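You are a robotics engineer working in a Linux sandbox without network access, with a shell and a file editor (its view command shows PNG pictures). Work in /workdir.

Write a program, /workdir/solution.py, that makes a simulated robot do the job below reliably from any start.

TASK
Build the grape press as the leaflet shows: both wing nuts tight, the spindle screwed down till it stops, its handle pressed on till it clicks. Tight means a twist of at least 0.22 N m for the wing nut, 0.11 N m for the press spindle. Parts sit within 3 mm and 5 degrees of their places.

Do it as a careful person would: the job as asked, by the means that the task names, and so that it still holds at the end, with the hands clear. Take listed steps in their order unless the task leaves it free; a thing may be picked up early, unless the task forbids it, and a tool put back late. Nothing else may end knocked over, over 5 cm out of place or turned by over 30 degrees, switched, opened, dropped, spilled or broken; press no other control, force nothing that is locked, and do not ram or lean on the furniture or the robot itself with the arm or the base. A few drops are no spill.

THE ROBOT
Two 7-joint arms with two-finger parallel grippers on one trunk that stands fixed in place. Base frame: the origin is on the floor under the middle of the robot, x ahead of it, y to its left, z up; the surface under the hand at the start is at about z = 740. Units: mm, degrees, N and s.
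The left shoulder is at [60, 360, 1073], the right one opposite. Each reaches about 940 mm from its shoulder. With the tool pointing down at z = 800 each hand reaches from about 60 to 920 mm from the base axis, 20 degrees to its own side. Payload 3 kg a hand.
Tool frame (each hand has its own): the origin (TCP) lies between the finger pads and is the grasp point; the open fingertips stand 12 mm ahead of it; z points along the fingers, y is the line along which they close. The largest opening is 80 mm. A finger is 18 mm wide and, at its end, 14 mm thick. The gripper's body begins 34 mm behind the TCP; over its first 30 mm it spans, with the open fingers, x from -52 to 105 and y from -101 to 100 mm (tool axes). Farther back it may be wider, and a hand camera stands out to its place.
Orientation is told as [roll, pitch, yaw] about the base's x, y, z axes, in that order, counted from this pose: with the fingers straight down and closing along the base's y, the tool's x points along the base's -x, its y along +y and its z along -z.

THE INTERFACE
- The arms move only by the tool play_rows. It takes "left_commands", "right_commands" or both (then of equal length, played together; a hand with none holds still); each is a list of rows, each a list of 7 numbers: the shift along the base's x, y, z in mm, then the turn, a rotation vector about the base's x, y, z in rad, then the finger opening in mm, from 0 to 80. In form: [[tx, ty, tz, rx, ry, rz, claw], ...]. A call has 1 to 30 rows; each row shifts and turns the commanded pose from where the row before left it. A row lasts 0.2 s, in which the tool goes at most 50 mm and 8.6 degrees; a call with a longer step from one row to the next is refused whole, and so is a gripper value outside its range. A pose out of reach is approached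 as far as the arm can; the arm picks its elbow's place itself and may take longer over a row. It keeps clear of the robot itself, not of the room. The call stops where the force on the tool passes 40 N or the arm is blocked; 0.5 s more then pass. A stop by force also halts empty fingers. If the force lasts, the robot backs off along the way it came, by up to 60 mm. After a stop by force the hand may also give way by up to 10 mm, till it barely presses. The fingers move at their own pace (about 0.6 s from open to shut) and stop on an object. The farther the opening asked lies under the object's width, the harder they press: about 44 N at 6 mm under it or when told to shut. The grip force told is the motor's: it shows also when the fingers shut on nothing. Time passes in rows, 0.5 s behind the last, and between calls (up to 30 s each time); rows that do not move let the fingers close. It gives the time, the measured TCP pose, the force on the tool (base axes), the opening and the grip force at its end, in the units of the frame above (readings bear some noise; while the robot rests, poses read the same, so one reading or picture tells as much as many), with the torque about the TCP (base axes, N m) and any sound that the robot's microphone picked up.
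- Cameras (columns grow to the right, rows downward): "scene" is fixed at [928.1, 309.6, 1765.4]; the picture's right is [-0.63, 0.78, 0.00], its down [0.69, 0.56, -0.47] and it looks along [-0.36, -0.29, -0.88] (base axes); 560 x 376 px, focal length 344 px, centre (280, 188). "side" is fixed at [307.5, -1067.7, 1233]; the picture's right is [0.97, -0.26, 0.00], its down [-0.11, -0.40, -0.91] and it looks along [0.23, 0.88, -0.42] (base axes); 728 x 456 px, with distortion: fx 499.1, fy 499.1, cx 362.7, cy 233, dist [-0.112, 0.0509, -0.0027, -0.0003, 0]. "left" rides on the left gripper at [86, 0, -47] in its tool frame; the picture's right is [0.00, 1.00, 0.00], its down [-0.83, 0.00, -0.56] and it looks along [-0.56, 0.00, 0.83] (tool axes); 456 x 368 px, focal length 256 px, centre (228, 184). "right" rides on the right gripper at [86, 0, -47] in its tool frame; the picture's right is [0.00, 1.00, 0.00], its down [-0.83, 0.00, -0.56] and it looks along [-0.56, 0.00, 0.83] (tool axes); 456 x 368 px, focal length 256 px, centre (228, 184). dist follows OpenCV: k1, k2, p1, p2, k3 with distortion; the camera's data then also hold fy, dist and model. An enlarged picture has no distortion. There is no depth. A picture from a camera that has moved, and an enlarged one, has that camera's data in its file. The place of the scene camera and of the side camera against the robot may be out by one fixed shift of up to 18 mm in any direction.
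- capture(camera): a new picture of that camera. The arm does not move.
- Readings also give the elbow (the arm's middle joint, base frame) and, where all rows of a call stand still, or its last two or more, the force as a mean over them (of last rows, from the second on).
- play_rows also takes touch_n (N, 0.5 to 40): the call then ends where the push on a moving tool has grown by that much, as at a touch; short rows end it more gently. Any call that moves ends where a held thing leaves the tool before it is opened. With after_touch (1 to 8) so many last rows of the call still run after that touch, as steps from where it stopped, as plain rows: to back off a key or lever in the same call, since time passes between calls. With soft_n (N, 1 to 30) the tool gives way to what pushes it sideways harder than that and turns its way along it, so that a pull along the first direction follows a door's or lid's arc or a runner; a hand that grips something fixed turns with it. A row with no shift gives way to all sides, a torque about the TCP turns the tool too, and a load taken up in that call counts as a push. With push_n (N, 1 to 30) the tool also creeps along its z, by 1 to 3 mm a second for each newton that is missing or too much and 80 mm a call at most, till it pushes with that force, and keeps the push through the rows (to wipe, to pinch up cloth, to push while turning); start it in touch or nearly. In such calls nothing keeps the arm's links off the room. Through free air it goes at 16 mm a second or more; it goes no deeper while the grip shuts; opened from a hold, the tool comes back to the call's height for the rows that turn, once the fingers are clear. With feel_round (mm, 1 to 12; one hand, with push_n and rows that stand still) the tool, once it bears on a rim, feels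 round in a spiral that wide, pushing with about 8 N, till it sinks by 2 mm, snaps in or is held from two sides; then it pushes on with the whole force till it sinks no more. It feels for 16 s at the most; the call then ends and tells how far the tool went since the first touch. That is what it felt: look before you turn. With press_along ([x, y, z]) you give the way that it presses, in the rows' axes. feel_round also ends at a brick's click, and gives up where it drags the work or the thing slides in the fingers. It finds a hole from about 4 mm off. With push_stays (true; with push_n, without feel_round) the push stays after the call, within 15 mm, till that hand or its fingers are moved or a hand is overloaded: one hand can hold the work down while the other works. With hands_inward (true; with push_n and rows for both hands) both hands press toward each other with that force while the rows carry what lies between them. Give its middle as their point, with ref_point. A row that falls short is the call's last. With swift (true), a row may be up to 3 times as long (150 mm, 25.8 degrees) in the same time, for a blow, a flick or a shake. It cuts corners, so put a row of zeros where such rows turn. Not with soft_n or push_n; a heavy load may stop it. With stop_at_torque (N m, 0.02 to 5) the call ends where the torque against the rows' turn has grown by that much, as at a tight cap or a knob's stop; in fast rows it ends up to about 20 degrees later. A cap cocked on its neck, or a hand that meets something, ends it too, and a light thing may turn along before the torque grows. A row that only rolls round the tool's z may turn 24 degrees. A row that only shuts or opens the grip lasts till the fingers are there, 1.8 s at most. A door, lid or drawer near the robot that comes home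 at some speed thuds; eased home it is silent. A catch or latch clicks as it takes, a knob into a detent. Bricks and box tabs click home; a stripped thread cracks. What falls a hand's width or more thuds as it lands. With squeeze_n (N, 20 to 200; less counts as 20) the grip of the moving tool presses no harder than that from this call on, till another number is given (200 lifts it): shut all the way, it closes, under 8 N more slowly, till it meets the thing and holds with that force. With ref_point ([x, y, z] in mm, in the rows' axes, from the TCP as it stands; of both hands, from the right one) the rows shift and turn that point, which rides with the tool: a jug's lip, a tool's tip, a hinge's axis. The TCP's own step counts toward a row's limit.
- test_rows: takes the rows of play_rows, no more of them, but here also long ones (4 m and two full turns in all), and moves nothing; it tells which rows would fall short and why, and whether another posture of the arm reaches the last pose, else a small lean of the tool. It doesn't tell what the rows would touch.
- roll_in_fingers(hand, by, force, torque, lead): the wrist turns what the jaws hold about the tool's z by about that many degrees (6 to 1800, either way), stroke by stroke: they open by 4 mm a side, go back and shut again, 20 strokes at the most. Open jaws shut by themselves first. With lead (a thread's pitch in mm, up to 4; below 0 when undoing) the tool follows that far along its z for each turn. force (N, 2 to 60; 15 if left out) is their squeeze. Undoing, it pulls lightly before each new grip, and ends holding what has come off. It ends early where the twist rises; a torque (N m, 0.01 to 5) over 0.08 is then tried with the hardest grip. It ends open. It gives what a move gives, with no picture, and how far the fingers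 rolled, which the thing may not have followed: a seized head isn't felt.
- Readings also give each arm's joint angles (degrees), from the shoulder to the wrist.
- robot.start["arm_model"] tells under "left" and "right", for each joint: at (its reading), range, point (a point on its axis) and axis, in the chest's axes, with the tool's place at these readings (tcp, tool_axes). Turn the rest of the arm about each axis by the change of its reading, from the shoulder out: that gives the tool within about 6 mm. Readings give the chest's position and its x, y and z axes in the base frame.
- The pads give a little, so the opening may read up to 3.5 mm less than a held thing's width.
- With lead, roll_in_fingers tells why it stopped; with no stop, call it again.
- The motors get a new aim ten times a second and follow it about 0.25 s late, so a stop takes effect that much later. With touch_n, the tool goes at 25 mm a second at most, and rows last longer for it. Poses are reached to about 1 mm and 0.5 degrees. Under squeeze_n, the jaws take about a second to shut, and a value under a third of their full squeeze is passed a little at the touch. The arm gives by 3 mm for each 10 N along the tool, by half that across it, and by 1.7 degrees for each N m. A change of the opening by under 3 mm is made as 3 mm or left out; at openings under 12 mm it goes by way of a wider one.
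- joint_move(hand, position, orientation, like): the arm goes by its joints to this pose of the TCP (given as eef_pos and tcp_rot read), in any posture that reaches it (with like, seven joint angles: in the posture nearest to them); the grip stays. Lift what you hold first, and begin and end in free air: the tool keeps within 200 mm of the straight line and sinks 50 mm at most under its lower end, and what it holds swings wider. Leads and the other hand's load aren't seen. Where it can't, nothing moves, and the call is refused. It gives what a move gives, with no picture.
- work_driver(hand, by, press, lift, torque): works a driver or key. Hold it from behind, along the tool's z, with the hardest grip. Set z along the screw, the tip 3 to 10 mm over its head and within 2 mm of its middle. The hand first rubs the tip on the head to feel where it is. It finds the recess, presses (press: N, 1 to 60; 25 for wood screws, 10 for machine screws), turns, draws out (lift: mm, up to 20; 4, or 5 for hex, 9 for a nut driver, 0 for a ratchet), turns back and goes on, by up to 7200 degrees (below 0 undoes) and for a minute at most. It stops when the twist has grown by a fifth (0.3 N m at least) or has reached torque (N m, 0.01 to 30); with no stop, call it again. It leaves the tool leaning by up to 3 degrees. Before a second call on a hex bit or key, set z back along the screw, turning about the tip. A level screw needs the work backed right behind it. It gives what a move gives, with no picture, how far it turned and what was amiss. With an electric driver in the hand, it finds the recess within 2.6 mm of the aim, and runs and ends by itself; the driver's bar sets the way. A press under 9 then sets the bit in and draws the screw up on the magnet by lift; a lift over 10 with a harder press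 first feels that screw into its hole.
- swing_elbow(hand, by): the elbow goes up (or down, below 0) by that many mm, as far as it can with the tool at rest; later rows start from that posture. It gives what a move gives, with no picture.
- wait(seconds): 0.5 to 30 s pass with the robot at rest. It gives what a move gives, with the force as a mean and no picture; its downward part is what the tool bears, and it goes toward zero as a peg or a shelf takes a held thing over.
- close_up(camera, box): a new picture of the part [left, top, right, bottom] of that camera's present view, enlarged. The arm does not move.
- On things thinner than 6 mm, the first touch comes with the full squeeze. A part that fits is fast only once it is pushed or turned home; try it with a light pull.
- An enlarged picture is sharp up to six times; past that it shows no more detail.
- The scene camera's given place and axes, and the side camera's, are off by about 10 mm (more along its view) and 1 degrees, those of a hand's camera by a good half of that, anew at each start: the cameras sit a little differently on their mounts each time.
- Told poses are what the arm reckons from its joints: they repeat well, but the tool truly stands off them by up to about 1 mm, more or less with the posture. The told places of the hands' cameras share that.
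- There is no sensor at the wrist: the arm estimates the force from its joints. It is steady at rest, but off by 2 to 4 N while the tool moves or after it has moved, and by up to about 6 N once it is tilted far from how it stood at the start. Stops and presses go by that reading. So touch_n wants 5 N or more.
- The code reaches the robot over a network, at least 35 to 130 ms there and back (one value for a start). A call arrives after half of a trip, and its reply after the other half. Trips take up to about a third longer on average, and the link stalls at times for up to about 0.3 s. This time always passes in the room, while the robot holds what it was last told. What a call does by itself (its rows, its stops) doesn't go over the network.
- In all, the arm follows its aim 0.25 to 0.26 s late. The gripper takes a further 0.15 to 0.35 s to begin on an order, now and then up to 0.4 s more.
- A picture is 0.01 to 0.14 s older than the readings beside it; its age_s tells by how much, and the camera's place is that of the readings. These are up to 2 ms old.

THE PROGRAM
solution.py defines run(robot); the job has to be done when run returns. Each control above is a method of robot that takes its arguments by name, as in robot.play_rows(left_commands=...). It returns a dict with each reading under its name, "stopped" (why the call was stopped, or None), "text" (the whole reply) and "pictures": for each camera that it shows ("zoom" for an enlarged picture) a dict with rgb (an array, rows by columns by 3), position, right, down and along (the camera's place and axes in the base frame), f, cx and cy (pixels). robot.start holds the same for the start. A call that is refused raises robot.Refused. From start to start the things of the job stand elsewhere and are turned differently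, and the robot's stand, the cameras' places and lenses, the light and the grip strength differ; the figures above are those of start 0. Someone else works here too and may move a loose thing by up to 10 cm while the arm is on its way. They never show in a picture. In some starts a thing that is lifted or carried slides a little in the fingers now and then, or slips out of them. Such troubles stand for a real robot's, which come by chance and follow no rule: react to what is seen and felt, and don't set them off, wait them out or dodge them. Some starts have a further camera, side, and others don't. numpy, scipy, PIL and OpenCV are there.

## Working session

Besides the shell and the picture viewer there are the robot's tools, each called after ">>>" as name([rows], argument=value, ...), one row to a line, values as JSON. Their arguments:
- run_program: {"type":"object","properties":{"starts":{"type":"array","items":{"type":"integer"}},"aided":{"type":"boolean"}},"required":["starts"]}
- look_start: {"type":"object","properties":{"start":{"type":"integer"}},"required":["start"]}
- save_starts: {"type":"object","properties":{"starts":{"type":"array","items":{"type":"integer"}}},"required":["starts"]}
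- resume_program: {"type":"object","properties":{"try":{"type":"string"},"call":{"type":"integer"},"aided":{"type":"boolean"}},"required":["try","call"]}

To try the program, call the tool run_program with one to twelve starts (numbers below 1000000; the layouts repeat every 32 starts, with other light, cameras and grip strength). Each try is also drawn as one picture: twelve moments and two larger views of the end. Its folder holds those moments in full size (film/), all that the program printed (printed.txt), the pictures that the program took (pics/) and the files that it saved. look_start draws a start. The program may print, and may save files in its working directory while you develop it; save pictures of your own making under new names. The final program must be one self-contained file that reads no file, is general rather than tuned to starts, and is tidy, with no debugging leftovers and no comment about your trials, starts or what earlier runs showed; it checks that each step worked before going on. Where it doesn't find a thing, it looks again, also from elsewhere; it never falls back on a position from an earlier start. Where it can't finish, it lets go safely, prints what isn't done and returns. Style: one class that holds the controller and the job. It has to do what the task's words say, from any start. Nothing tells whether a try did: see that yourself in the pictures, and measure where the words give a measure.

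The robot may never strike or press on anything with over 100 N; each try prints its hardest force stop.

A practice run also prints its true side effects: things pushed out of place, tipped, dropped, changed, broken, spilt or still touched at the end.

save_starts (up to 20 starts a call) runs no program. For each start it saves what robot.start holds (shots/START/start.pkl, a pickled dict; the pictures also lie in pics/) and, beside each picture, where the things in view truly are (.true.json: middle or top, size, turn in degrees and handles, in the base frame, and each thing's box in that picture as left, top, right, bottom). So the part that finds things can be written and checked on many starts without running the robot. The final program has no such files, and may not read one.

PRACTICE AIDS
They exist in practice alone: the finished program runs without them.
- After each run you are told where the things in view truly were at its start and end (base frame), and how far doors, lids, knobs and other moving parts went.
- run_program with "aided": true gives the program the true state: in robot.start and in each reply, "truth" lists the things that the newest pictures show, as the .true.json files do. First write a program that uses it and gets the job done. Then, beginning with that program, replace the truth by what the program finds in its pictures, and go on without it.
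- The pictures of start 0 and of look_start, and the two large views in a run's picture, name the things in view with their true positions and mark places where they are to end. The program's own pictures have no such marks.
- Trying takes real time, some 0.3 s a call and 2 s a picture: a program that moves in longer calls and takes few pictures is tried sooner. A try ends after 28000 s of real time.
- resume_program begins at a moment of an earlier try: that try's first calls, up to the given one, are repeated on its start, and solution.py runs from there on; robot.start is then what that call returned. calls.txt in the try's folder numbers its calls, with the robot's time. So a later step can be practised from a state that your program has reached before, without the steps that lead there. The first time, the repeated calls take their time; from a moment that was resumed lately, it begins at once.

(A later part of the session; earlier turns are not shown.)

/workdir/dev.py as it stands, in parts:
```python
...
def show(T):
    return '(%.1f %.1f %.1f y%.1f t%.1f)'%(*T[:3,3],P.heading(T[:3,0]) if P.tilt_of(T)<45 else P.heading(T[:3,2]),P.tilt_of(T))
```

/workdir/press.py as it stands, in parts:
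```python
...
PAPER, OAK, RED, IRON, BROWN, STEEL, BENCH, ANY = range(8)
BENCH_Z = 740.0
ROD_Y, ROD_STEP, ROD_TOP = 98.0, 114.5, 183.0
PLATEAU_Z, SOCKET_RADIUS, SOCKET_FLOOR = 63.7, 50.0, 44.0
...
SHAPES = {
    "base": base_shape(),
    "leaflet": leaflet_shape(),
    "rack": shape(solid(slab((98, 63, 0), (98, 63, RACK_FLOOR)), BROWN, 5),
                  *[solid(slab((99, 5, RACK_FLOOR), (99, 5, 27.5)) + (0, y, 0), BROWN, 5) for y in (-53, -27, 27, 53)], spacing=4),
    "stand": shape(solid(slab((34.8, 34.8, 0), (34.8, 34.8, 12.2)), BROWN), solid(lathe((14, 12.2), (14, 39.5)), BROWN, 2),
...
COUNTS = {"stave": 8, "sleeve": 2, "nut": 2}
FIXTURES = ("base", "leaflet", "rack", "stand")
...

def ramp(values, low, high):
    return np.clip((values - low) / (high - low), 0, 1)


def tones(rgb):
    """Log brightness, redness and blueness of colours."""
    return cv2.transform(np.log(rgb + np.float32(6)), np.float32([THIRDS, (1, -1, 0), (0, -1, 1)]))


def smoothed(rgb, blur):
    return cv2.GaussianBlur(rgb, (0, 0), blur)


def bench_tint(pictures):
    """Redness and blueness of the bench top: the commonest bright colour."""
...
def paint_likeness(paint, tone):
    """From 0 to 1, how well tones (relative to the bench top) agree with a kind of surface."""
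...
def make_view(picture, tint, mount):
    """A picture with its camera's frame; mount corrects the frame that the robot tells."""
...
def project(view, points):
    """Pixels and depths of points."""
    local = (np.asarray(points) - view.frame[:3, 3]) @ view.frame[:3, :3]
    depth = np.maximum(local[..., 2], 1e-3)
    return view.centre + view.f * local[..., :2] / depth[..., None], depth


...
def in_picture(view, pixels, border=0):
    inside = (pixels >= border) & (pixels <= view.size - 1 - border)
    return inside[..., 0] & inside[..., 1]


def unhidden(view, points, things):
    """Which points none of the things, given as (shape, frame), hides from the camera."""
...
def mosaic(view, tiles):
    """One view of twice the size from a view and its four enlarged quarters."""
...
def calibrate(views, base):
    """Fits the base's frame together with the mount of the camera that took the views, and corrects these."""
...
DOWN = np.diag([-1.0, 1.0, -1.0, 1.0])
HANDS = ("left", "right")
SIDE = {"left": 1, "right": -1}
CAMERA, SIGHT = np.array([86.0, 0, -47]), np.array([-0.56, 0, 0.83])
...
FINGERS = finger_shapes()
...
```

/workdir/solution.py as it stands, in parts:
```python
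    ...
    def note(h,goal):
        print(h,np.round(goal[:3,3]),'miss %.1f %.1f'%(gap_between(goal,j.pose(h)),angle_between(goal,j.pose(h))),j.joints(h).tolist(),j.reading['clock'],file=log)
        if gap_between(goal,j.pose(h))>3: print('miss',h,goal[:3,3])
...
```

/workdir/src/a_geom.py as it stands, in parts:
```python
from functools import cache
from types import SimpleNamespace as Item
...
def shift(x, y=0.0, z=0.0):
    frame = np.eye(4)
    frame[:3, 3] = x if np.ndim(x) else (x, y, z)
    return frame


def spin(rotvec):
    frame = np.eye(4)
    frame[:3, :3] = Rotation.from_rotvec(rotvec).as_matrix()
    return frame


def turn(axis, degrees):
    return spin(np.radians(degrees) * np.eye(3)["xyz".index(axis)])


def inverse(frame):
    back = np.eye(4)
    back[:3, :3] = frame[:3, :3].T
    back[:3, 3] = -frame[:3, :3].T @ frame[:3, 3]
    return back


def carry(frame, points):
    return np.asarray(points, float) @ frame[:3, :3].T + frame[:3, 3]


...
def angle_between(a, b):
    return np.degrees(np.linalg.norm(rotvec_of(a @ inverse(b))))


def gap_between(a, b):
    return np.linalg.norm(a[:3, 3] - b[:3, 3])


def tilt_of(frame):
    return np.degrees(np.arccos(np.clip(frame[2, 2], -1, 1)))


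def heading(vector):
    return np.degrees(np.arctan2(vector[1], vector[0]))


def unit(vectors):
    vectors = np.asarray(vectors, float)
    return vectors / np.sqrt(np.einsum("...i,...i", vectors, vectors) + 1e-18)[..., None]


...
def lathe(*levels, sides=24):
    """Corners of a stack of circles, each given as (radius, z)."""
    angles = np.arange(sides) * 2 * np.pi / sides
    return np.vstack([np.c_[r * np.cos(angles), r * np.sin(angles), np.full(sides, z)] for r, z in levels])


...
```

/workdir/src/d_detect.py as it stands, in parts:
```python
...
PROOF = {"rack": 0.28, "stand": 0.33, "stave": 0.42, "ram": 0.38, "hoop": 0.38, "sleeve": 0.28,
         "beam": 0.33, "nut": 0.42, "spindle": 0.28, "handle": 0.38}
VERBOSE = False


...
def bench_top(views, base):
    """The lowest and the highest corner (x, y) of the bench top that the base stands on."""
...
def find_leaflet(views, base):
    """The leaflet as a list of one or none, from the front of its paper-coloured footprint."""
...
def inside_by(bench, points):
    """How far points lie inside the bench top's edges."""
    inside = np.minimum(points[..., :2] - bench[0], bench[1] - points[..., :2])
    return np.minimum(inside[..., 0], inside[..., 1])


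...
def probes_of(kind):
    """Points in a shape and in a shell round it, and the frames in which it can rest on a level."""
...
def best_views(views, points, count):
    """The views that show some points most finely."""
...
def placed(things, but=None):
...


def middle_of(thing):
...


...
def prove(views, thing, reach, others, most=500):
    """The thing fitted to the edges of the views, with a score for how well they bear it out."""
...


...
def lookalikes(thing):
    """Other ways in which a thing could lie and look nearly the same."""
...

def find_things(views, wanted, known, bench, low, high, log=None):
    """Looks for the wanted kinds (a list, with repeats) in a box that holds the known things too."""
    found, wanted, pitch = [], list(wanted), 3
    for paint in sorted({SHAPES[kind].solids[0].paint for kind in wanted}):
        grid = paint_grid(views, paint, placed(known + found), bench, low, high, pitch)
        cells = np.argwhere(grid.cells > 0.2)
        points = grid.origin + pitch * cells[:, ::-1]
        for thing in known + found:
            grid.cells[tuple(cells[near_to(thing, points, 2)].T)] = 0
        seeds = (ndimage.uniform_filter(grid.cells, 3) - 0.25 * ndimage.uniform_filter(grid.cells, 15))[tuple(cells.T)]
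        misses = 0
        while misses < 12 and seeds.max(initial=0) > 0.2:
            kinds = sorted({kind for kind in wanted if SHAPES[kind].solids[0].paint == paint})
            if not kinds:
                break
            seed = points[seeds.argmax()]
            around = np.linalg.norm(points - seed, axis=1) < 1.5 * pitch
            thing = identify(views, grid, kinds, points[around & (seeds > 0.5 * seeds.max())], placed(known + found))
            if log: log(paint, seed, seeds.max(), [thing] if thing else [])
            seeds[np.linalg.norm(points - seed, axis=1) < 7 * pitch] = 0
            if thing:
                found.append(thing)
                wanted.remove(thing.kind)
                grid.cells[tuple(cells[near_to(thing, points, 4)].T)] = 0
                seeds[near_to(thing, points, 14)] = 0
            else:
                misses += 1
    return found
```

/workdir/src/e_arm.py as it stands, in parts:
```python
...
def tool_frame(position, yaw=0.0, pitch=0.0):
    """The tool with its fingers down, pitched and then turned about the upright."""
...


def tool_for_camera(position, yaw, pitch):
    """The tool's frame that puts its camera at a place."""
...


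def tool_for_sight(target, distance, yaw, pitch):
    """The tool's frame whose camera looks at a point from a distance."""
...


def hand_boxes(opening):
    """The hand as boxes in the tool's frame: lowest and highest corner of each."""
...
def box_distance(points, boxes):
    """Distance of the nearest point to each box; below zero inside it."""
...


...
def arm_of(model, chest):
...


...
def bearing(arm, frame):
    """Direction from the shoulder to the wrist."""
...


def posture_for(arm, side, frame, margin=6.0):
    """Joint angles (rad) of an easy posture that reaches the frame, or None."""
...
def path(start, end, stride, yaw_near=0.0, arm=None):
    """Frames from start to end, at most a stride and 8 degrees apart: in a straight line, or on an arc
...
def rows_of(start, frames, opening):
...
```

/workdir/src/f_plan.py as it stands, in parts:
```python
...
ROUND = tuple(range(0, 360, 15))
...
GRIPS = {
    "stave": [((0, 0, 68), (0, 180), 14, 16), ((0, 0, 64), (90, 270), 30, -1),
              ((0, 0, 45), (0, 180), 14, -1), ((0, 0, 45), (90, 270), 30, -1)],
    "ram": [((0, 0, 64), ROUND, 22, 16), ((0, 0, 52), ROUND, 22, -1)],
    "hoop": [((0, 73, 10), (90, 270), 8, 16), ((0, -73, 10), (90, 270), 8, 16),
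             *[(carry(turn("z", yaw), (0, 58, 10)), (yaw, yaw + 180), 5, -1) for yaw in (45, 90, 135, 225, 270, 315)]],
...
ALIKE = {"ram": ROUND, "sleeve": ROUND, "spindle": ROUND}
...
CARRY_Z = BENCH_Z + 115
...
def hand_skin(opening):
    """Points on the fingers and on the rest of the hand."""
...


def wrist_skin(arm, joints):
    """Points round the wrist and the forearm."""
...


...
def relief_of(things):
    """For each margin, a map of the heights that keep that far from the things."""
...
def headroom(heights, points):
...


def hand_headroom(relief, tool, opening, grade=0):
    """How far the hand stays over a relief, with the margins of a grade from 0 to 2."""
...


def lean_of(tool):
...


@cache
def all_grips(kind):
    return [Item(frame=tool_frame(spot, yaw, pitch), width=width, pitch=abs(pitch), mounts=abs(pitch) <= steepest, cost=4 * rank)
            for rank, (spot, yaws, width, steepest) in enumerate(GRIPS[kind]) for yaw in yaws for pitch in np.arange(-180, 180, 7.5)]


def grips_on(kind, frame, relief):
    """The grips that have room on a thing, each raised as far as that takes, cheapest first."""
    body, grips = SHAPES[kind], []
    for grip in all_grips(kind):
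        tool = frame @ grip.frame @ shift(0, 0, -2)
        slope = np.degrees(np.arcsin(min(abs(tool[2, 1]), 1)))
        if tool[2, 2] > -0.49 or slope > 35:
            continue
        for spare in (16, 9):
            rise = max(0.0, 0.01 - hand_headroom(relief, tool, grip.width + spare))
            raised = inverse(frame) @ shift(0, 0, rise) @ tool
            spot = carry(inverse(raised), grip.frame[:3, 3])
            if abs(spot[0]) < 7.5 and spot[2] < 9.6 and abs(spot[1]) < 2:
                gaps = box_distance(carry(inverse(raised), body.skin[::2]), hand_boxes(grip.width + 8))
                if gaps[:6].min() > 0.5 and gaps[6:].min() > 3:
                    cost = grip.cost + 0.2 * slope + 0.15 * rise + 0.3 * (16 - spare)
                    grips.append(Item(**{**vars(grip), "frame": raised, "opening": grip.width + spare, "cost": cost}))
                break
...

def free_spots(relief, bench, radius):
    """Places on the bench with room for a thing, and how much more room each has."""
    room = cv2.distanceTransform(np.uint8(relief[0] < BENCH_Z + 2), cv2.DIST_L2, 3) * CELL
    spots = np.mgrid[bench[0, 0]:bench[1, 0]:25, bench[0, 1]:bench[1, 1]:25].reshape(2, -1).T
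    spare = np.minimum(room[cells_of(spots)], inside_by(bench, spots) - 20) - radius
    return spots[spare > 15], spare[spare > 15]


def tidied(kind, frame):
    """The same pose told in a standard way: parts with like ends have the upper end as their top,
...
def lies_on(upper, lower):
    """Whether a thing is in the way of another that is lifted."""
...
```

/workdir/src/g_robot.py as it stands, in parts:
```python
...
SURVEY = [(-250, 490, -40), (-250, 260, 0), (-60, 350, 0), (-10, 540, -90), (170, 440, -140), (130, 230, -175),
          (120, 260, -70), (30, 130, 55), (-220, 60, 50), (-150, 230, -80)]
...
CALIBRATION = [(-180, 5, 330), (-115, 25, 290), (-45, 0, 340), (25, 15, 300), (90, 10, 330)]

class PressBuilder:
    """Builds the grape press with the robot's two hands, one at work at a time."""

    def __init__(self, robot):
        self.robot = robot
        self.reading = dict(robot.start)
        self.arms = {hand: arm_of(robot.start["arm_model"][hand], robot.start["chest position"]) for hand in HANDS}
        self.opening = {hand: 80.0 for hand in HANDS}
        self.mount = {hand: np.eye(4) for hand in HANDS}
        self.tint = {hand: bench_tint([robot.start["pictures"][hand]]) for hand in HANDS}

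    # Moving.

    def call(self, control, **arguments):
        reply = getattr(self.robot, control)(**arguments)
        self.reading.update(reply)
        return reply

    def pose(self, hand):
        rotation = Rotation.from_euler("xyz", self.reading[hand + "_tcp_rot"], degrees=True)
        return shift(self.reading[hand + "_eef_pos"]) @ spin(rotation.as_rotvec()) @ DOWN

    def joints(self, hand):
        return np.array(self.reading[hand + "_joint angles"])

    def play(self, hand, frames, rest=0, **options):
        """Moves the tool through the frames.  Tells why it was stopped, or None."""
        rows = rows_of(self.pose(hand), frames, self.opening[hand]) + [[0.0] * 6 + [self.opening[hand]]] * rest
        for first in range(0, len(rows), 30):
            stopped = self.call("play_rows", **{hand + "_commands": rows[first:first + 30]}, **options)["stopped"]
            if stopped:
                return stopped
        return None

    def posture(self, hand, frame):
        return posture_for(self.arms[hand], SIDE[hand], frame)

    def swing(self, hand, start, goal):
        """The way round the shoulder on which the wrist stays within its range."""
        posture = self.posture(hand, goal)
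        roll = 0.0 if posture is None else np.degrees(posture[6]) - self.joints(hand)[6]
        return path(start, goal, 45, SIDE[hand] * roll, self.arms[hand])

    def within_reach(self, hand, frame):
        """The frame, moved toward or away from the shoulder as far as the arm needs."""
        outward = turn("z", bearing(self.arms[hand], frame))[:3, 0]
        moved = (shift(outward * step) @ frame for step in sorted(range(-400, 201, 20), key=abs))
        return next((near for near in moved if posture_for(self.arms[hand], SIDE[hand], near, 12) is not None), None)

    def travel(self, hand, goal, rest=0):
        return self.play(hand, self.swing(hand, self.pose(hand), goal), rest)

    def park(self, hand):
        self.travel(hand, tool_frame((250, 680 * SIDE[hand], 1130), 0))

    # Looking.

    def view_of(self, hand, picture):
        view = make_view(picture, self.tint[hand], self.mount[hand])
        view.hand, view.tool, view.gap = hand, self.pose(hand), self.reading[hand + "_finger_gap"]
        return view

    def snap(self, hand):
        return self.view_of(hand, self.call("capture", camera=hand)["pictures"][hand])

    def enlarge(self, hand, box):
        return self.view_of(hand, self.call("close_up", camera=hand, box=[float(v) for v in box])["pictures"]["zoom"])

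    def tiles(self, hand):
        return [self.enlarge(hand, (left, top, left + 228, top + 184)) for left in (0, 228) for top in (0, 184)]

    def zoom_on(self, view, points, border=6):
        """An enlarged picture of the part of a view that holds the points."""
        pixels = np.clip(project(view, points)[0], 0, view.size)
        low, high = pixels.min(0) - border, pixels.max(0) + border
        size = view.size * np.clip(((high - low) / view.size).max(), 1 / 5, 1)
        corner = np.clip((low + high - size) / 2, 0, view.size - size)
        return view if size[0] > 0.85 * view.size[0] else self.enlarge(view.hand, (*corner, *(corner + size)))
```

```bash
cd /workdir; python - <<'E'
s=open('src/f_plan.py').read()
a=s.index('@cache\ndef all_grips'); b=s.index('def free_spots')
s=s[:a]+'''@cache
def all_grips(kind):
    return [Item(frame=tool_frame(spot, yaw, pitch), width=width, pitch=abs(pitch), mounts=abs(pitch) <= steepest, cost=4 * rank)
            for rank, (spot, yaws, width, steepest) in enumerate(GRIPS[kind]) for yaw in yaws for pitch in np.arange(-180, 180, 7.5)]


def grip_with_room(thing, grip, relief):
    """The grip with an opening that there is room for, raised as far as that takes; or None."""
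    for spare in (16, 9):
        tool = thing.frame @ grip.frame @ shift(0, 0, -2)
        rise = max(0.0, 0.01 - hand_headroom(relief, tool, grip.width + spare))
        raised = inverse(thing.frame) @ shift(0, 0, rise) @ tool
        spot = carry(inverse(raised), grip.frame[:3, 3])
        if abs(spot[0]) < 7.5 and abs(spot[1]) < 2 and spot[2] < 9.6:
            gaps = box_distance(carry(inverse(raised), SHAPES[thing.kind].skin), hand_boxes(grip.width + 8))
            if gaps[:6].min() > 0.5 and gaps[6:].min() > 3:
                cost = grip.cost + 0.15 * rise + 0.3 * (16 - spare)
                return Item(**{**vars(grip), "frame": raised, "opening": grip.width + spare, "cost": cost})
    return None


'''+s[b:]
s+='''

# The steps of the leaflet.  For each kind: what it is laid to, its places there, and how high over
# these it first meets the press.
SEATS = {
    "stave": ("base", [turn("z", 22.5 + 45 * k) @ shift(SOCKET_RADIUS, 0, SOCKET_FLOOR) @ turn("z", 90) for k in range(8)],
              PLATEAU_Z - SOCKET_FLOOR),
    "ram": ("base", [shift(0, 0, PLATEAU_Z)], SOCKET_FLOOR + 95 - PLATEAU_Z),
    "hoop": ("base", [shift(0, 0, SOCKET_FLOOR + 79) @ turn("z", 90)], 16),
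    "sleeve": ("base", [shift(0, y, ROD_STEP) for y in (-ROD_Y, ROD_Y)], ROD_TOP - ROD_STEP),
    "beam": ("base", [shift(0, 0, ROD_STEP + 36) @ turn("z", 90)], ROD_TOP - ROD_STEP - 36),
    "nut": ("base", [shift(0, y, ROD_TOP) for y in (-ROD_Y, ROD_Y)], 0),
    "spindle": ("beam", [shift(0, 0, 24)], 0),
    "handle": ("beam", [shift(0, 0, PLATEAU_Z + 82 + 74 - ROD_STEP - 36)], 12),
}
STAND_FLOOR, STAND_TOP = 12.0, 39.5
'''
open('src/f_plan.py','w').write(s)

s=open('src/g_robot.py').read()
a=s.index('class PressBuilder')
s=s[:a]+'''class PressBuilder:
    """Builds the grape press with the robot's two hands, one at work at a time."""

    def __init__(self, robot):
        self.robot = robot
        self.reading = dict(robot.start)
        self.arms = {hand: arm_of(robot.start["arm_model"][hand], robot.start["chest position"]) for hand in HANDS}
        self.opening = {hand: 80.0 for hand in HANDS}
        self.mount = {hand: np.eye(4) for hand in HANDS}
        self.tint = {hand: bench_tint([robot.start["pictures"][hand]]) for hand in HANDS}
        self.hand, self.held = "right", None
        self.fixed, self.loose, self.bench = [], [], None
        self.lowest = BENCH_Z + 290
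        self.mapped = None

    # What is known of the scene.

    def things(self, but=None):
        return [thing for thing in self.fixed + self.loose if thing is not but]

    def first(self, kind):
        return next((thing for thing in self.fixed if thing.kind == kind), None)

    def relief(self, but=None):
        key = b"".join(thing.frame.tobytes() for thing in self.things(but))
        if self.mapped is None or self.mapped[0] != key:
            self.mapped = key, relief_of(self.things(but))
        return self.mapped[1]

    # Moving the hand that is at work.

    def call(self, control, **arguments):
        reply = getattr(self.robot, control)(**arguments)
        self.reading.update(reply)
        self.trace(control, arguments, reply)  #D
        return reply

    def read(self, name):
        return np.array(self.reading[f"{self.hand}_{name}"])

    def pose(self):
        rotation = Rotation.from_euler("xyz", self.read("tcp_rot"), degrees=True)
        return shift(self.read("eef_pos")) @ spin(rotation.as_rotvec()) @ DOWN

    def play(self, frames, rest=0, **options):
        """Moves the tool through the frames and lets it rest for some rows.  Tells why it was stopped, or None."""
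        opening = self.opening[self.hand]
        rows = rows_of(self.pose(), frames, opening) + [[0.0] * 6 + [opening]] * rest
        for first in range(0, len(rows), 30):
            stopped = self.call("play_rows", **{self.hand + "_commands": rows[first:first + 30]}, **options)["stopped"]
            if stopped:
                return stopped
        return None

    def jaws(self, opening):
        self.opening[self.hand] = float(opening)
        self.play([], rest=1)

    def feel_toward(self, goal, force=8):
        """Moves slowly in a straight line.  Tells whether it touched something."""
        return bool(self.play(path(self.pose(), goal, 10), touch_n=force))

    def posture(self, hand, frame, margin=6.0):
        return posture_for(self.arms[hand], SIDE[hand], frame, margin)

    def within_reach(self, frame):
        """The frame, moved toward or away from the shoulder as far as the arm needs."""
        outward = turn("z", bearing(self.arms[self.hand], frame))[:3, 0]
        moved = (shift(outward * step) @ frame for step in sorted(range(-400, 201, 20), key=abs))
        return next((near for near in moved if self.posture(self.hand, near, 12) is not None), None)

    def over(self, frame, hand=None):
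        """The frame, raised till the arm and what it holds are well over everything."""
        hand = hand or self.hand
        points = [*hand_skin(round(max(self.opening[hand], 50)))]
        if self.held:
            points.append(carry(inverse(self.held.grip.frame), SHAPES[self.held.kind].skin))
        points = carry(frame, np.vstack(points))
        joints = self.posture(hand, frame)
        if joints is not None:
            points = np.vstack([points, wrist_skin(self.arms[hand], joints)])
        return shift(0, 0, max(0, self.lowest - points[:, 2].min(), -headroom(self.relief()[-1], points))) @ frame

    def travel(self, goal, rest=0):
        """Takes the tool up, round the shoulder and down to a frame that is over everything."""
        start, posture = self.pose(), self.posture(self.hand, goal)
        roll = 0.0 if posture is None else np.degrees(posture[6]) - self.read("joint angles")[6]
        frames = [start, *path(start, goal, 45, SIDE[self.hand] * roll, self.arms[self.hand])]
        raised = [self.over(frame)[2, 3] for frame in frames]
        height = max([z for z, frame in zip(raised, frames) if z > frame[2, 3] + 2], default=0)
        frames = [shift(0, 0, max(0, height - frame[2, 3])) @ frame for frame in frames]
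        stopped = self.play(path(start, frames[0], 20) + frames[1:] + path(frames[-1], goal, 20), rest)
        if stopped or gap_between(self.pose(), goal) > 5 or angle_between(self.pose(), goal) > 3:
            raise RuntimeError(stopped or "the arm fell short")

    def park(self):
        self.travel(tool_frame((250, 680 * SIDE[self.hand], 1130)))

    def work_with(self, hand):
        if hand != self.hand:
            self.park()
            self.hand = hand

    # Looking.

    def view_of(self, picture):
        view = make_view(picture, self.tint[self.hand], self.mount[self.hand])
        view.screens = [(FINGERS[side], self.pose() @ shift(0, side * self.read("finger_gap") / 2, 0)) for side in (-1, 1)]
        return view

    def snap(self):
        return self.view_of(self.call("capture", camera=self.hand)["pictures"][self.hand])

    def enlarge(self, box):
        return self.view_of(self.call("close_up", camera=self.hand, box=[float(edge) for edge in box])["pictures"]["zoom"])

    def fine_view(self):
        view = self.snap()
        width, height = view.size // 2
        return mosaic(view, [self.enlarge((left, top, left + width, top + height)) for left in (0, width) for top in (0, height)])

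    def zoom_on(self, view, points, border=6):
        """An enlarged picture of the part of a view that holds the points."""
        pixels = np.clip(project(view, points)[0], 0, view.size)
        low, high = pixels.min(0) - border, pixels.max(0) + border
        size = view.size * np.clip(((high - low) / view.size).max(), 1 / 5, 1)
        if size[0] > 0.85 * view.size[0]:
            return view
        corner = np.clip((low + high - size) / 2, 0, view.size - size)
        zoom = self.enlarge((*corner, *(corner + size)))
        (left, top), (right, bottom) = np.round([corner, corner + size]).astype(int)
        zoom.bench[0] = view.bench[0] + np.log((zoom.rgb.mean() + 6) / (view.rgb[top:bottom, left:right].mean() + 6))
        return zoom

    def stops_round(self, points, distance, count, but=None):
        """Frames of the tool whose camera sees the points, from directions as unlike as can be."""
        middle, options = points.mean(axis=0), []
        for yaw in range(0, 360, 30):
            for pitch in (15, -10, 35):
                tool = self.over(tool_for_sight(middle, distance, yaw, pitch))
                joints, eye = self.posture(self.hand, tool, 12), carry(tool, CAMERA)
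                if joints is not None and unit(middle - eye) @ tool[:3, :3] @ SIGHT > 0.92:
                    seen = unhidden(Item(frame=shift(eye)), points, placed(self.things(but))).mean()
                    options.append(Item(tool=tool, sight=unit(middle - eye), roll=joints[6], merit=seen + 0.3 * (pitch == 15)))
        chosen = []
        for _ in range(min(count, len(options))):
            chosen.append(max(options, key=lambda stop: stop.merit + 2 * min(
                [np.linalg.norm(stop.sight - other.sight) for other in chosen] + [0.6])))
        return [stop.tool for stop in sorted(chosen, key=lambda stop: stop.roll, reverse=self.read("joint angles")[6] > -45)]

    def nearest_hand(self, point):
        return min(HANDS, key=lambda hand: np.linalg.norm(self.arms[hand].shoulder - point) - 80 * (hand == self.hand))

    def locate_base(self):
        """Where the red pan of the press stands out as a disc."""
        grid = np.dstack(np.meshgrid(np.arange(150, 950, 4.0), np.arange(-600, 600, 4.0), BENCH_Z + 57))
        radius = np.hypot(*np.mgrid[-28:29, -28:29])
        disc, ring = radius < 19, (radius > 22) & (radius < 28)
        for hand, y in (("left", 30), ("right", -30), ("right", -330), ("left", 330)):
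            self.work_with(hand)
            self.travel(tool_for_camera((530, y, 1290), 0, 32), rest=2)
            view = self.snap()
            self.tint[hand] = view.bench[1:] = bench_tint([vars(view)])
            pixels = project(view, grid)[0]
            red = cv2.remap(paint_likeness(RED, tones(smoothed(view.rgb, 1)) - view.bench), np.float32(pixels), None, cv2.INTER_LINEAR)
            scores = cv2.filter2D(red * in_picture(view, pixels), -1, disc / disc.sum() - ring / ring.sum())
            if scores.max() > 0.4:
                return grid.reshape(-1, 3)[scores.argmax()]
        raise RuntimeError("the press base is not in sight")

    def survey_views(self, middle):
        """Fine views of the bench on the working hand's side of the press."""
        side, views = SIDE[self.hand], []
        for x, y, yaw in SURVEY[::1 if abs(self.pose()[1, 3] - middle[1]) > 350 else -1]:
            stop = self.within_reach(tool_for_camera((middle[0] + x, middle[1] + side * y, 1135), side * yaw, 14))
            if stop is not None:
                self.travel(stop, rest=2)
                views.append(self.fine_view())
        return views

    def calibration_views(self, middle):
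        side, views = SIDE[self.hand], []
        for yaw, pitch, distance in CALIBRATION[::-side]:
            stop = tool_for_sight(middle, distance, heading(middle - self.arms[self.hand].shoulder) + side * yaw, pitch)
            stop = self.within_reach(self.over(stop))
            if stop is not None:
                self.travel(stop, rest=3)
                views.append(self.snap())
                views.append(self.zoom_on(views[-1], middle + lathe((85, 0))))
        return views

    def survey(self):
        """Finds the base, calibrates both cameras on it, and finds the bench and all that is on it."""
        middle, views, bases = self.locate_base(), [], []
        for hand in sorted(HANDS, key=lambda hand: hand != self.hand):
            self.work_with(hand)
            if views:
                wide, near = self.survey_views(middle), self.calibration_views(middle)
            else:
                near, wide = self.calibration_views(middle), self.survey_views(middle)
            self.tint[hand] = bench_tint(map(vars, wide))
            for view in near + wide:
                view.bench[1:] = self.tint[hand]
            bases.append(calibrate(list({id(view): view for view in near + wide}.values()), shift(*middle[:2], BENCH_Z)))
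            self.note(f"calibrated {hand} {show(bases[-1].frame)} {bases[-1].score:.2f}")  #D
            if bases[-1].score < 0.42:
                raise RuntimeError("the press base does not look as it should")
            self.mount[hand] = inverse(wide[0].told) @ wide[0].frame
            views += wide + near[::2]
        base = shift(*np.mean([found.frame[:2, 3] for found in bases], axis=0), BENCH_Z)
        base = base @ turn("z", np.mean([heading(found.frame[:, 0]) for found in bases]))
        self.bench = bench_top(views, base)
        self.fixed = [Item(kind="base", frame=base, resting=True), *find_leaflet(views, base)]
        self.take_stock(views, *self.bench)
        if self.first("leaflet"):
            self.lowest = CARRY_Z

    def take_stock(self, views, low, high, top=108):
        """Checks the loose things between two corners against the views, and looks there for what is missing."""
        for thing in list(self.loose):
            if inside_by((low, high), middle_of(thing)) > 20:
                near = best_views(views, carry(thing.frame, probes_of(thing.kind).inner[:12]), 6)
                if prove(near, thing, 4, placed(self.things(thing)), 250).score < 0.7 * PROOF[thing.kind]:
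                    self.forget(thing)
        kinds = [thing.kind for thing in self.things()]
        wanted = [kind for kind in PROOF for _ in range(COUNTS.get(kind, 1) - kinds.count(kind))]
        low, high = np.maximum(low, self.bench[0]), np.minimum(high, self.bench[1])
        for thing in find_things(views, wanted, self.things(), self.bench, np.r_[low, BENCH_Z], np.r_[high, BENCH_Z + top]):
            thing.frame = tidied(thing.kind, thing.frame)
            (self.fixed if thing.kind in FIXTURES else self.loose).append(thing)
            self.note(f"found {thing.kind} {show(thing.frame)} {thing.score:.2f} {'' if thing.resting else 'free'}")  #D

    def forget(self, thing):
        self.loose = [other for other in self.loose if other is not thing]

    def look_round(self, point):
        """Takes stock of the things round a point."""
        self.work_with(self.nearest_hand(point))
        views = []
        for stop in self.stops_round(np.r_[point[:2], BENCH_Z + 30] + lathe((90, 0), sides=8), 360, 5):
            self.travel(stop, rest=2)
            views.append(self.fine_view())
        self.keep("round", views)  #D
        self.take_stock(views, point[:2] - 160, point[:2] + 160)

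    def look_everywhere(self):
        views = []
        for hand in sorted(HANDS, key=lambda hand: hand != self.hand):
            self.work_with(hand)
            views += self.survey_views(self.first("base").frame[:3, 3])
        self.keep("everywhere", views)  #D
        self.take_stock(views, *self.bench)

    def close_view(self, thing):
        return self.zoom_on(self.snap(), carry(thing.frame, SHAPES[thing.kind].corners), 16)

    def confirm(self, thing, views, guesses=()):
        """Corrects a loose thing's frame by close views.  Raises where it isn't there."""
        others = placed(self.things(thing))
        seen = max((prove(views, guess, 7, others) for guess in [thing, *guesses]), key=merit)
        self.keep("confirm", views, thing, seen)  #D
        self.note(f"confirm {thing.kind} {seen.score:.2f} {show(thing.frame)} -> {show(seen.frame)} {len(views)}")  #D
        if seen.score < 0.8 * PROOF[thing.kind]:
            self.forget(thing)
            raise RuntimeError(f"the {thing.kind} is not where it was")
        thing.frame, thing.resting = tidied(thing.kind, seen.frame), seen.resting

    def inspect(self, thing):
        """Looks at a loose thing from three sides."""
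        self.work_with(self.nearest_hand(middle_of(thing)))
        views = []
        for stop in self.stops_round(carry(thing.frame, probes_of(thing.kind).inner[:30]), 210, 3, thing):
            self.travel(stop, rest=3)
            views.append(self.close_view(thing))
        self.confirm(thing, views, lookalikes(thing))
'''
open('src/g_robot.py','w').write(s)
E
cat > src/h_job.py <<'E'

    # Planning.

    def hold_cost(self, hand, tool, opening, relief):
        """What it costs to have a hand at a frame and to lift it from there; inf where it can't be."""
        if lean_of(tool) > 61 or hand_headroom(relief, tool, opening) < -0.6:
            return np.inf
        joints = self.posture(hand, tool)
        if joints is None or headroom(relief[-1], wrist_skin(self.arms[hand], joints)) < 0:
            return np.inf
        if any(self.posture(hand, shift(0, 0, rise) @ tool) is None for rise in (120, max(0, 1030 - tool[2, 3]))):
            return np.inf
        limits = np.degrees(np.abs(self.arms[hand].limits - joints[:, None]).min(axis=1)) - (0, 0, 0, 20, 0, 0, 0)
        return 3 * sum(hand_headroom(relief, tool, opening, grade) < -0.6 for grade in (1, 2)) + 0.2 * max(0, 25 - limits.min())

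    def picks(self, thing, suits):
        """The ways to pick a thing up with the grips that suit, each with the least that it costs; cheapest first."""
        relief, options = self.relief(thing), []
        for grip in filter(suits, all_grips(thing.kind)):
            tool = thing.frame @ grip.frame
            if tool[2, 2] < -0.49 and abs(tool[2, 1]) < 0.57:
                least = grip.cost + 0.12 * lean_of(tool) + 12 * abs(tool[2, 1])
                options += [(least + 2 * (hand != self.hand), hand, grip) for hand in HANDS]
        for least, hand, grip in sorted(options, key=lambda option: option[0]):
            if np.linalg.norm(carry(thing.frame @ grip.frame, (0, 0, -207)) - self.arms[hand].shoulder) < 810:
                fitted = grip_with_room(thing, grip, relief)
                cost = self.hold_cost(hand, thing.frame @ fitted.frame, fitted.opening, relief) if fitted else np.inf
                if cost < np.inf:
                    yield Item(hand=hand, grip=fitted, least=least, cost=least + cost + fitted.cost - grip.cost)

    def best_move(self, kind, picks, seats, relief):
        """The cheapest of the picks together with a seat that it reaches, or None."""
        best, costs = Item(cost=np.inf), {}
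        yaws = ROUND if kind in ("nut", *ALIKE) else (0, 180)
        for pick in picks:
            for seat in seats:
                for yaw in seat.yaws or yaws:
                    if pick.cost + seat.cost + 0.5 < best.cost:
                        goal = seat.frame @ turn("z", yaw)
                        tool = goal @ pick.grip.frame
                        key = pick.hand, pick.grip.width, (np.round(tool, 1) + 0.0).tobytes()
                        if key not in costs:
                            costs[key] = self.hold_cost(pick.hand, tool, pick.grip.width + 8, relief) + 0.12 * lean_of(tool)
                        if pick.cost + seat.cost + costs[key] < best.cost:
                            best = Item(hand=pick.hand, grip=pick.grip, seat=seat, goal=goal, cost=pick.cost + seat.cost + costs[key])
            if pick.least + 1.5 + min(seat.cost for seat in seats) > best.cost:
                break
        return best if best.cost < np.inf else None

    def press_seats(self, kind):
        """The places on the press that still lack a part of this kind."""
        anchor, frames, entry = SEATS[kind]
        anchor = self.first(anchor)
        taken = [thing.frame[:2, 3] for thing in self.fixed if thing.kind == kind]
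        seats = [Item(anchor=anchor, frame=anchor.frame @ frame, entry=entry, final=True, yaws=None, cost=0) for frame in frames]
        return [seat for seat in seats if all(np.linalg.norm(seat.frame[:2, 3] - place) > 15 for place in taken)]

    def bench_seats(self, thing, rest, hands, relief):
        """Free places on the bench where a thing can rest so and one of the hands reaches it well."""
        body, base = SHAPES[thing.kind], self.first("base").frame[:3, 3]
        middle = carry(rest, body.middle) * (1, 1, 0)
        spots, spare = free_spots(relief, self.bench, np.linalg.norm((carry(rest, body.corners) - middle)[:, :2], axis=1).max())
        reaches = np.array([np.linalg.norm(spots - self.arms[hand].shoulder[:2], axis=1) for hand in hands])
        strain = np.abs(reaches - 540).min(axis=0)
        ways = np.linalg.norm(spots - base[:2], axis=1) + np.linalg.norm(spots - thing.frame[:2, 3], axis=1)
        costs = 0.1 * np.maximum(90 - spare, 0) + 0.006 * ways + 0.02 * np.maximum(strain - 60, 0) + 1000 * (strain > 200)
        seats = []
        while len(seats) < 12 and costs.min(initial=1000) < 1000:
            spot, shoulder = spots[costs.argmin()], self.arms[hands[reaches[:, costs.argmin()].argmin()]].shoulder
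            outward = heading(spot - shoulder[:2]) - heading(rest[:, 2])
            for yaw in (0, -35, 35, -70, 70) if tilt_of(rest) > 30 else range(0, 360, 30):
                frame = shift(*spot, BENCH_Z) @ turn("z", outward + yaw) @ shift(-middle) @ rest
                seats.append(Item(anchor=None, frame=frame, entry=0, final=False, yaws=(0,), cost=costs.min(), spot=tuple(spot)))
            costs[np.linalg.norm(spots - spot, axis=1) < 90] = 1000
        return seats

    def plan(self, thing, mount=True):
        """The next move for a thing: to its place if it can, else to where it is better to take.  Or None."""
        kind, relief = thing.kind, self.relief(thing)

        def picks(suits):
            if thing is self.held:
                return [Item(hand=self.hand, grip=thing.grip, least=0, cost=0)] * bool(suits(thing.grip))
            return self.picks(thing, suits)

        base = self.first("base").frame[:3, 3]
        hands = [hand for hand in HANDS if np.linalg.norm((base - self.arms[hand].shoulder)[:2]) < 740] or [self.nearest_hand(base)]
        move = self.best_move(kind, picks(lambda grip: grip.mounts), self.press_seats(kind), relief) if mount else None
        stand = self.first("stand")
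        if not move and kind == "spindle" and stand:
            seat = Item(anchor=stand, frame=shift(stand.frame[:3, 3] + (0, 0, STAND_FLOOR)), entry=STAND_TOP - STAND_FLOOR,
                        final=False, yaws=None, cost=0)
            if thing is self.held or gap_between(thing.frame, seat.frame) > 20 or tilt_of(thing.frame) > 20:
                move = self.best_move(kind, picks(lambda grip: grip.pitch < 61), [seat], relief)
            hands = [self.nearest_hand(stand.frame[:3, 3])]
        if not move and kind != "spindle":
            seats = self.bench_seats(thing, np.eye(4), hands, relief)
            move = self.best_move(kind, islice(picks(lambda grip: grip.pitch < 61), 12), seats, relief)
        if not move:
            rest = max(probes_of(kind).rests, key=lambda rest: rest[2, :3] @ thing.frame[2, :3] - (kind == "spindle") * abs(rest[2, 2]))
            if kind in ALIKE:
                rest = tidied(kind, rest)
            move = self.best_move(kind, islice(picks(lambda grip: True), 12), self.bench_seats(thing, rest, hands, relief), relief)
        return move
E
sed -i 's/^from functools import cache$/from functools import cache\nfrom itertools import islice/' src/a_geom.py
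sed -i 's/while len(seats) < 12 and/while len(seats) < 100 and/' src/h_job.py
python - <<'E'
s=open('/workdir/src/d_detect.py').read()
s=s.replace('VERBOSE = False\n','')
import re
s=re.sub(r"    print\(' '.join.*\n","",s)
s=s.replace(", low, high, log=None):",", low, high):")
s=re.sub(r"            if log: log.*\n","",s)
open('/workdir/src/d_detect.py','w').write(s)
E
cat > tmp/plan1.py <<'E'
from loadS import *
class R: pass
def make(n):
    r=R(); r.start=pickle.load(open(f'/workdir/shots/{n}/start.pkl','rb'))
    j=PressBuilder(r); things,j.bench=pickle.load(open(f'/workdir/data/found{n}.pkl','rb'))
    for t in things: t.frame=tidied(t.kind,t.frame)
    j.fixed=[t for t in things if t.kind in FIXTURES]; j.loose=[t for t in things if t.kind not in FIXTURES]; j.lowest=CARRY_Z
    return j
if __name__=='__main__':
  for n in map(int,sys.argv[1:]):
    j=make(n); out=[]; T=time.time()
    for kind in SEATS:
        for thing in [t for t in j.loose if t.kind==kind]:
            s=kind[:3]
            for o in j.loose:
                if o is not thing and not o.resting and lies_on(o,thing): s+='<%s>'%o.kind
            for k in range(4):
                t=time.time(); m=j.plan(thing); t=time.time()-t
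                if not m: s+=' NONE'; break
                j.hand=m.hand
                s+=' %s%d/%d'%(m.hand[0].upper(),lean_of(thing.frame@m.grip.frame),lean_of(m.goal@m.grip.frame))+('c%d'%m.cost if m.cost>9 else '')+('(%.0fs)'%t if t>2 else '')
                thing.frame=tidied(kind,m.goal); thing.resting=True
                if m.seat.final: break
            j.forget(thing); j.fixed.append(thing)
            if kind=='nut': thing.frame=shift(0,0,-14.5)@thing.frame
            if kind=='spindle': thing.frame=shift(0,0,-28.8)@thing.frame
            if s[4:] not in('L0/0','R0/0','L7/7','R7/7'): out.append(s)
    print(n,'%.0fs'%(time.time()-T),'; '.join(out),flush=True)
E
cd tmp; OMP_NUM_THREADS=1 python plan1.py 0 1 2 3
```

```text
0 7s sta R7/7c9; sta L7/7c9; hoo R15/15c10; sle R7/7c11; sle R52/52c25; bea<spindle> L0/0; nut R37/37c27 R0/0 R0/0 R0/0; spi R50/52c12 R0/0; han R0/0c9Traceback (most recent call last):
  File "/workdir/tmp/plan1.py", line 18, in <module>
    t=time.time(); m=j.plan(thing); t=time.time()-t
                     ~~~~~~^^^^^^^
  File "/workdir/press.py", line 1396, in plan
    seats = self.bench_seats(thing, np.eye(4), hands, relief)
  File "/workdir/press.py", line 1361, in bench_seats
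    spots, spare = free_spots(relief, self.bench, np.linalg.norm((carry(rest, body.corners) - middle)[:, :2], axis=1).max())
                   ~~~~~~~~~~^^^^^^^^^^^^^^^^^^^^^^^^^^^^^^^^^^^^^^^^^^^^^^^^^^^^^^^^^^^^^^^^^^^^^^^^^^^^^^^^^^^^^^^^^^^^^^^
  File "/workdir/press.py", line 980, in free_spots
    spots = np.mgrid[bench[0, 0]:bench[1, 0]:25, bench[0, 1]:bench[1, 1]:25].reshape(2, -1).T
                                                 ~~~~~^^^^^^
IndexError: index 1 is out of bounds for axis 1 with size 1
```

```bash
cd /workdir/tmp; sed -i "s/^    for t in things: t.frame=tidied(t.kind,t.frame)/    b=np.reshape(j.bench,(-1,2)); j.bench=np.array([b.min(0),b.max(0)])\n&/" plan1.py; cat > t6.py <<'E'
from plan1 import *
j=make(0)
for t in j.things(): print(t.kind,show(t.frame),t.resting)
for t in [t for t in j.loose if t.kind=='nut']:
    ps=list(islice(j.picks(t,lambda g:g.mounts),5))
    print([(p.hand,round(p.cost,1)) for p in ps])
    for g in all_grips('nut'):
        if g.pitch==0: print(grip_with_room(t,g,j.relief(t)) is not None, end=' ')
E
OMP_NUM_THREADS=1 python t6.py
```

```text
Traceback (most recent call last):
  File "/workdir/tmp/t6.py", line 3, in <module>
    for t in j.things(): print(t.kind,show(t.frame),t.resting)
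                                                    ^^^^^^^^^
AttributeError: 'types.SimpleNamespace' object has no attribute 'resting'
```

```bash
cd /workdir/tmp; sed -i "s/    for t in things: t.frame=tidied(t.kind,t.frame)/    for t in things: t.frame=tidied(t.kind,t.frame); t.resting=getattr(t,'resting',True)/" plan1.py;  OMP_NUM_THREADS=1 python t6.py
```

```text
base (636.4 -99.9 740.8 y-0.1 t0.0) True
leaflet (850.4 182.1 740.0 y5.0 t0.0) True
stand (666.8 -484.5 740.0 y-90.0 t0.0) True
rack (566.8 179.0 740.0 y-90.1 t0.0) True
stave (479.7 23.5 740.0 y-111.5 t0.0) True
stave (727.9 267.0 740.0 y73.3 t0.0) True
stave (697.7 87.0 740.0 y-157.3 t0.0) True
stave (772.8 99.0 740.0 y136.9 t0.0) True
stave (448.6 110.5 740.0 y-99.7 t0.0) True
ram (746.5 177.6 740.0 y0.0 t0.0) True
stave (421.4 19.5 740.0 y-100.3 t0.0) True
stave (493.9 317.6 740.0 y-144.2 t0.0) True
stave (571.0 333.4 740.0 y-179.0 t0.0) True
beam (447.5 -313.0 740.0 y-81.8 t0.0) True
sleeve (778.0 -15.9 740.0 y-0.0 t0.0) True
sleeve (655.5 -244.7 740.0 y-0.0 t0.0) True
handle (651.1 -607.1 740.0 y164.6 t0.0) True
hoop (823.4 -227.8 740.0 y-138.3 t0.0) True
spindle (449.9 -357.4 768.4 y-10.9 t102.7) False
nut (475.5 -145.5 740.0 y-31.6 t0.0) True
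nut (601.2 -249.6 740.0 y140.5 t0.0) True
[('right', np.float64(2.4)), ('right', np.float64(3.9)), ('right', np.float64(8.4)), ('left', np.float64(5.0)), ('left', np.float64(5.0))]
True True False False False True False False []
False False False False False False False False 
```

```bash
cd /workdir/tmp; cat > t6.py <<'E'
from plan1 import *
j=make(0)
j.loose=[t for t in j.loose if t.kind in('nut','handle')]
for t in [t for t in j.loose if t.kind=='nut']:
  for k in range(3):
    m=j.plan(t); print(m.hand,show(m.goal),m.cost,m.seat.final,m.grip.width,m.grip.pitch)
    t.frame=m.goal
    if m.seat.final: break
    print([(p.hand,round(p.cost,1),p.grip.width) for p in islice(j.picks(t,lambda g:g.mounts),5)])
  j.forget(t); j.fixed.append(t)
E
OMP_NUM_THREADS=1 python t6.py
```

```text
right (636.3 -197.9 923.8 y-0.1 t0.0) 2.3906399863538734 True 38 0.0
right (575.4 -345.9 740.0 y-178.4 t0.0) 18.374991966382495 False 18 22.5
[('right', np.float64(0.5), 38), ('right', np.float64(0.5), 38), ('right', np.float64(2.8), 38), ('right', np.float64(1.4), 38), ('right', np.float64(1.4), 38)]
right (636.5 -1.9 923.8 y-0.1 t0.0) 0.5419887846885899 True 38 0.0
```

```bash
cd /workdir/tmp; sed -i "s/^                j.hand=m.hand/                j.hand=m.hand\n                if os.environ.get('V')==kind: print(show(thing.frame),show(m.goal),m.cost,m.seat.final,[(p.hand,round(p.cost,1),p.grip.width) for p in islice(j.picks(thing,lambda g:g.mounts),3)])/" plan1.py; V=nut OMP_NUM_THREADS=1 python plan1.py 0
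```

```text
(475.5 -145.5 740.0 y-31.6 t0.0) (636.5 -1.9 923.8 y-75.1 t0.0) 4.800000000000017 True [('left', np.float64(6.0), 38), ('left', np.float64(4.7), 38), ('left', np.float64(3.9), 38)]
(601.2 -249.6 740.0 y140.5 t0.0) (625.4 -320.9 740.0 y93.9 t0.0) 27.314666604213098 False []
(625.4 -320.9 740.0 y93.9 t0.0) (625.4 -320.9 740.0 y63.9 t0.0) 7.245077034073059 False []
(625.4 -320.9 740.0 y63.9 t0.0) (625.4 -320.9 740.0 y63.9 t0.0) 7.245077034073059 False []
(625.4 -320.9 740.0 y63.9 t0.0) (625.4 -320.9 740.0 y63.9 t0.0) 7.245077034073059 False []
0 7s sta R7/7c9; sta L7/7c9; hoo R15/15c10; sle R7/7c11; sle R52/52c25; bea<spindle> L0/0; nut R37/37c27 R0/0 R0/0 R0/0; spi R50/52c12 R0/0; han R0/0c9
```

```bash
cd /workdir; python - <<'E'
s=open('src/h_job.py').read()
s=s.replace('''                seats.append(Item(anchor=None, frame=frame, entry=0, final=False, yaws=(0,), cost=costs.min(), spot=tuple(spot)))
''','''                tight = min(sum(hand_headroom(relief, frame @ grip.frame, grip.width + 16, grade) < -3 for grade in range(3))
                            for grip in onward) if tilt_of(rest) < 30 else 0
                if tight < 3:
                    seats.append(Item(anchor=None, frame=frame, entry=0, final=False, yaws=(0,), cost=costs.min() + 4 * tight))
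''')
s=s.replace('''        seats = []
        while len(seats) < 100''','''        seats, onward = [], [grip for grip in all_grips(thing.kind) if grip.mounts and grip.pitch == 0][:2]
        while len(seats) < 100''')
s=s.replace("np.maximum(90 - spare, 0)","np.maximum(100 - spare, 0)")
open('src/h_job.py','w').write(s)
E
cd tmp; (OMP_NUM_THREADS=1 python plan1.py 0 1 2 3 4 5 6 7 8 9 10 11 > a.txt 2>&1 &) ; OMP_NUM_THREADS=1 python plan1.py 12 14 15 17 18 19 22 25 26 27 28 30 > b.txt 2>&1; sleep 10; cat a.txt b.txt
```

```text
0 6s sta R7/7c9; sta L7/7c9; hoo R15/15c10; sle R7/7c11; sle R52/52c25; bea<spindle> L0/0; nut R37/37c28 R0/0; spi R50/52c12 R0/0; han R0/0c9
1 11s sta NONE; sta L7/7c14; sta L7/7c9; sle R44/45c22(3s); sle R7/7c14(2s); nut L7/7c12 L0/0; spi R30/52c18 R0/0
2 8s sta NONE; sta L7/7c11; sta L7/7c10; sle R45/45c20; sle R45/45c23(2s); nut R0/0c9 R0/0; spi R20/20c15 R0/0 R23/59c10 R0/0; han NONE
3 17s sta L37/37c21 L0/0; sta L15/15; sta L7/7c13; sta L0/0 L0/0 L0/0 L0/0; ram R7/7(2s); hoo R7/7c9; sle NONE; sle L52/52c21(10s); spi NONE
4 12s sta R15/15; sta R15/15c9; sta L7/7c13 L7/7; sta L7/7c12; sta L7/7c9; sle R52/52c20; sle R45/45c20(6s); spi NONE; han R14/14c12 R0/0
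5 15s sta L15/15c21 R0/0; sta R37/37c20 R15/15; sta R7/7c10; sta L7/7c12; sta R7/7c9; sta L0/0c13 L0/0 L0/0 L0/0; hoo R7/7c11; sle R44/45c21; sle R15/15c15(6s); nut R7/7c19 R0/0; nut NONE; spi R23/59c12 R0/0
6 15s sta R15/15c9; sta R7/7c14; sta R7/7c14; sta L7/7c18; sta R7/7c10; ram R15/15c13; sle R51/52c20(5s); sle R45/45c22(5s); nut L15/15c14 L0/0; spi L11/29c13 L0/0 R30/52c12 R0/0
7 13s sta NONE; sta R15/15; sta L7/7c12; hoo L7/7c9; sle L22/22c19 L52/52c19(5s); sle L7/7c13(3s); spi R23/59c12 R0/0
8 10s sta R15/15; sta R14/14; sta L30/30c20 L0/0; sta L7/7c9; sta L22/22c14 L7/7; sta R7/7c11; sle L52/52c28; sle R45/45c23(3s); nut R0/0c10; spi R23/59c13 R0/0
9 10s sta L15/15c9; sle NONE; sle R45/45c20(4s); nut R7/7c11 R0/0; spi R53/29c11 R0/0
10 12s sta R15/15c11; sta R7/7c13; sta R37/52c22 R7/7; sta L7/7c13; hoo R7/7c12; sle R52/52c19(3s); sle R7/7c12(4s); bea NONE; spi L30/52c11 NONE; han L14/14c10 L0/0 L0/0 L0/0
11 20s sta L0/0c10; sta R0/0c13; sta L30/59c24 L0/0; sta L7/7c14; sta L30/60c22 L7/7; sta L7/7c14; hoo L15/15; sle L37/37c19(2s) L45/45c20(6s); sle L45/45c20(6s); nut L7/7c17 L0/0; nut L0/0c13 L0/0; spi R23/59c12 R0/0
12 13s sta L7/7c20 L37/52c20 L0/0; sta R15/15; sta R0/0c9; sta R7/7c15; hoo<spindle> R7/7c14; sle R45/45c20(5s); sle R44/45c20(3s); nut R7/7c10; spi R38/59c15 R0/0
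14 11s sta L0/0c16 L0/0; sta L7/7c16; sta L7/7c10; sta NONE; sle R7/7c11(2s); sle R45/45c20(3s); nut NONE; spi R23/59c19 R0/0; han R0/0c12
15 18s sta R0/0c16 R0/0; sta R7/7c9; sta L7/7c11; hoo<spindle> R7/7; sle L7/7c13(8s); sle L45/45c20(5s); spi R9/59 R0/0; han R0/0c11
17 17s sta R14/14; sta R15/15c10; sta R0/0c12; sta R0/0c9 R15/15; sta L0/0c12; sta R7/7c9; sta NONE; sle L45/45c22(7s); sle R7/7c16(3s); nut L30/30c15 L0/0; spi L38/45c15 L0/0
18 13s sta R0/0c10; sta R7/7c9; sta R7/7c10; sta L7/7c15; sta R7/7c11; hoo<spindle> R7/7; sle L17/15c16(5s); sle L45/45c21(4s); nut L15/15c22 R0/0; spi R49/52c12 R0/0; han R1/0
19 19s sta R14/14; sta L7/7c12; sta L37/37c17 L7/7; sta L0/0c9 L7/7; sta R7/7c9; hoo<spindle> R7/7; sle L52/52c21(8s); sle R7/7c13(4s); spi R9/14 R23/59c10 R0/0; han R0/0c9
22 8s sta L7/7c10; sta L0/0c20 L37/52c21 L7/7; ram L15/15c9; hoo<spindle> R7/7c13; sle R7/7c11; sle L52/52c28; nut NONE; nut L0/0c12 L0/0; spi R5/14c11 R6/6 R23/59c13 R0/0
25 8s sta L0/0c11; sta R0/0c11; sta L0/0c11; sta L7/7c10; sta R7/7c12; sle R7/7c11; sle L52/52c30; nut R15/15c10 R0/0; nut L7/7c16 L0/0; spi R23/59c15 R0/0; han R0/0c9
26 13s sta L0/0c11 L0/0; sta R7/7c9; sta NONE; sta L7/7c10; sta R7/7c9; hoo<spindle> R7/7c11; sle L7/7c13(3s); sle L45/45c20(6s); spi R2/0 R0/0 R0/0 R0/0; han NONE
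27 14s sta R15/15c12; sta L15/15c12; sta L22/22c21 L0/0; sta L7/7c10; sta L7/7c13; sta L0/0c19 L37/52c19 L7/7; hoo L14/14; sle L22/22c12 L45/45c20(5s); sle L7/7c11(2s); nut L0/0c10 L0/0; spi R23/59c15 R0/0
28 12s sta L7/7c9; sta R14/14c17; sta L7/7c9; sta L7/7c9; sta L7/7c13; sle R45/45c20(6s); sle R45/45c20(3s); nut L7/7c10 L0/0; spi L1/6 R27/59c21 R0/0
30 6s sta L7/7c15; sta L7/7c10; sta L7/7c10; sle L7/7c12; sle L7/7c11(3s); spi R1/0 R27/60c19 R0/0; han R0/0c9
```

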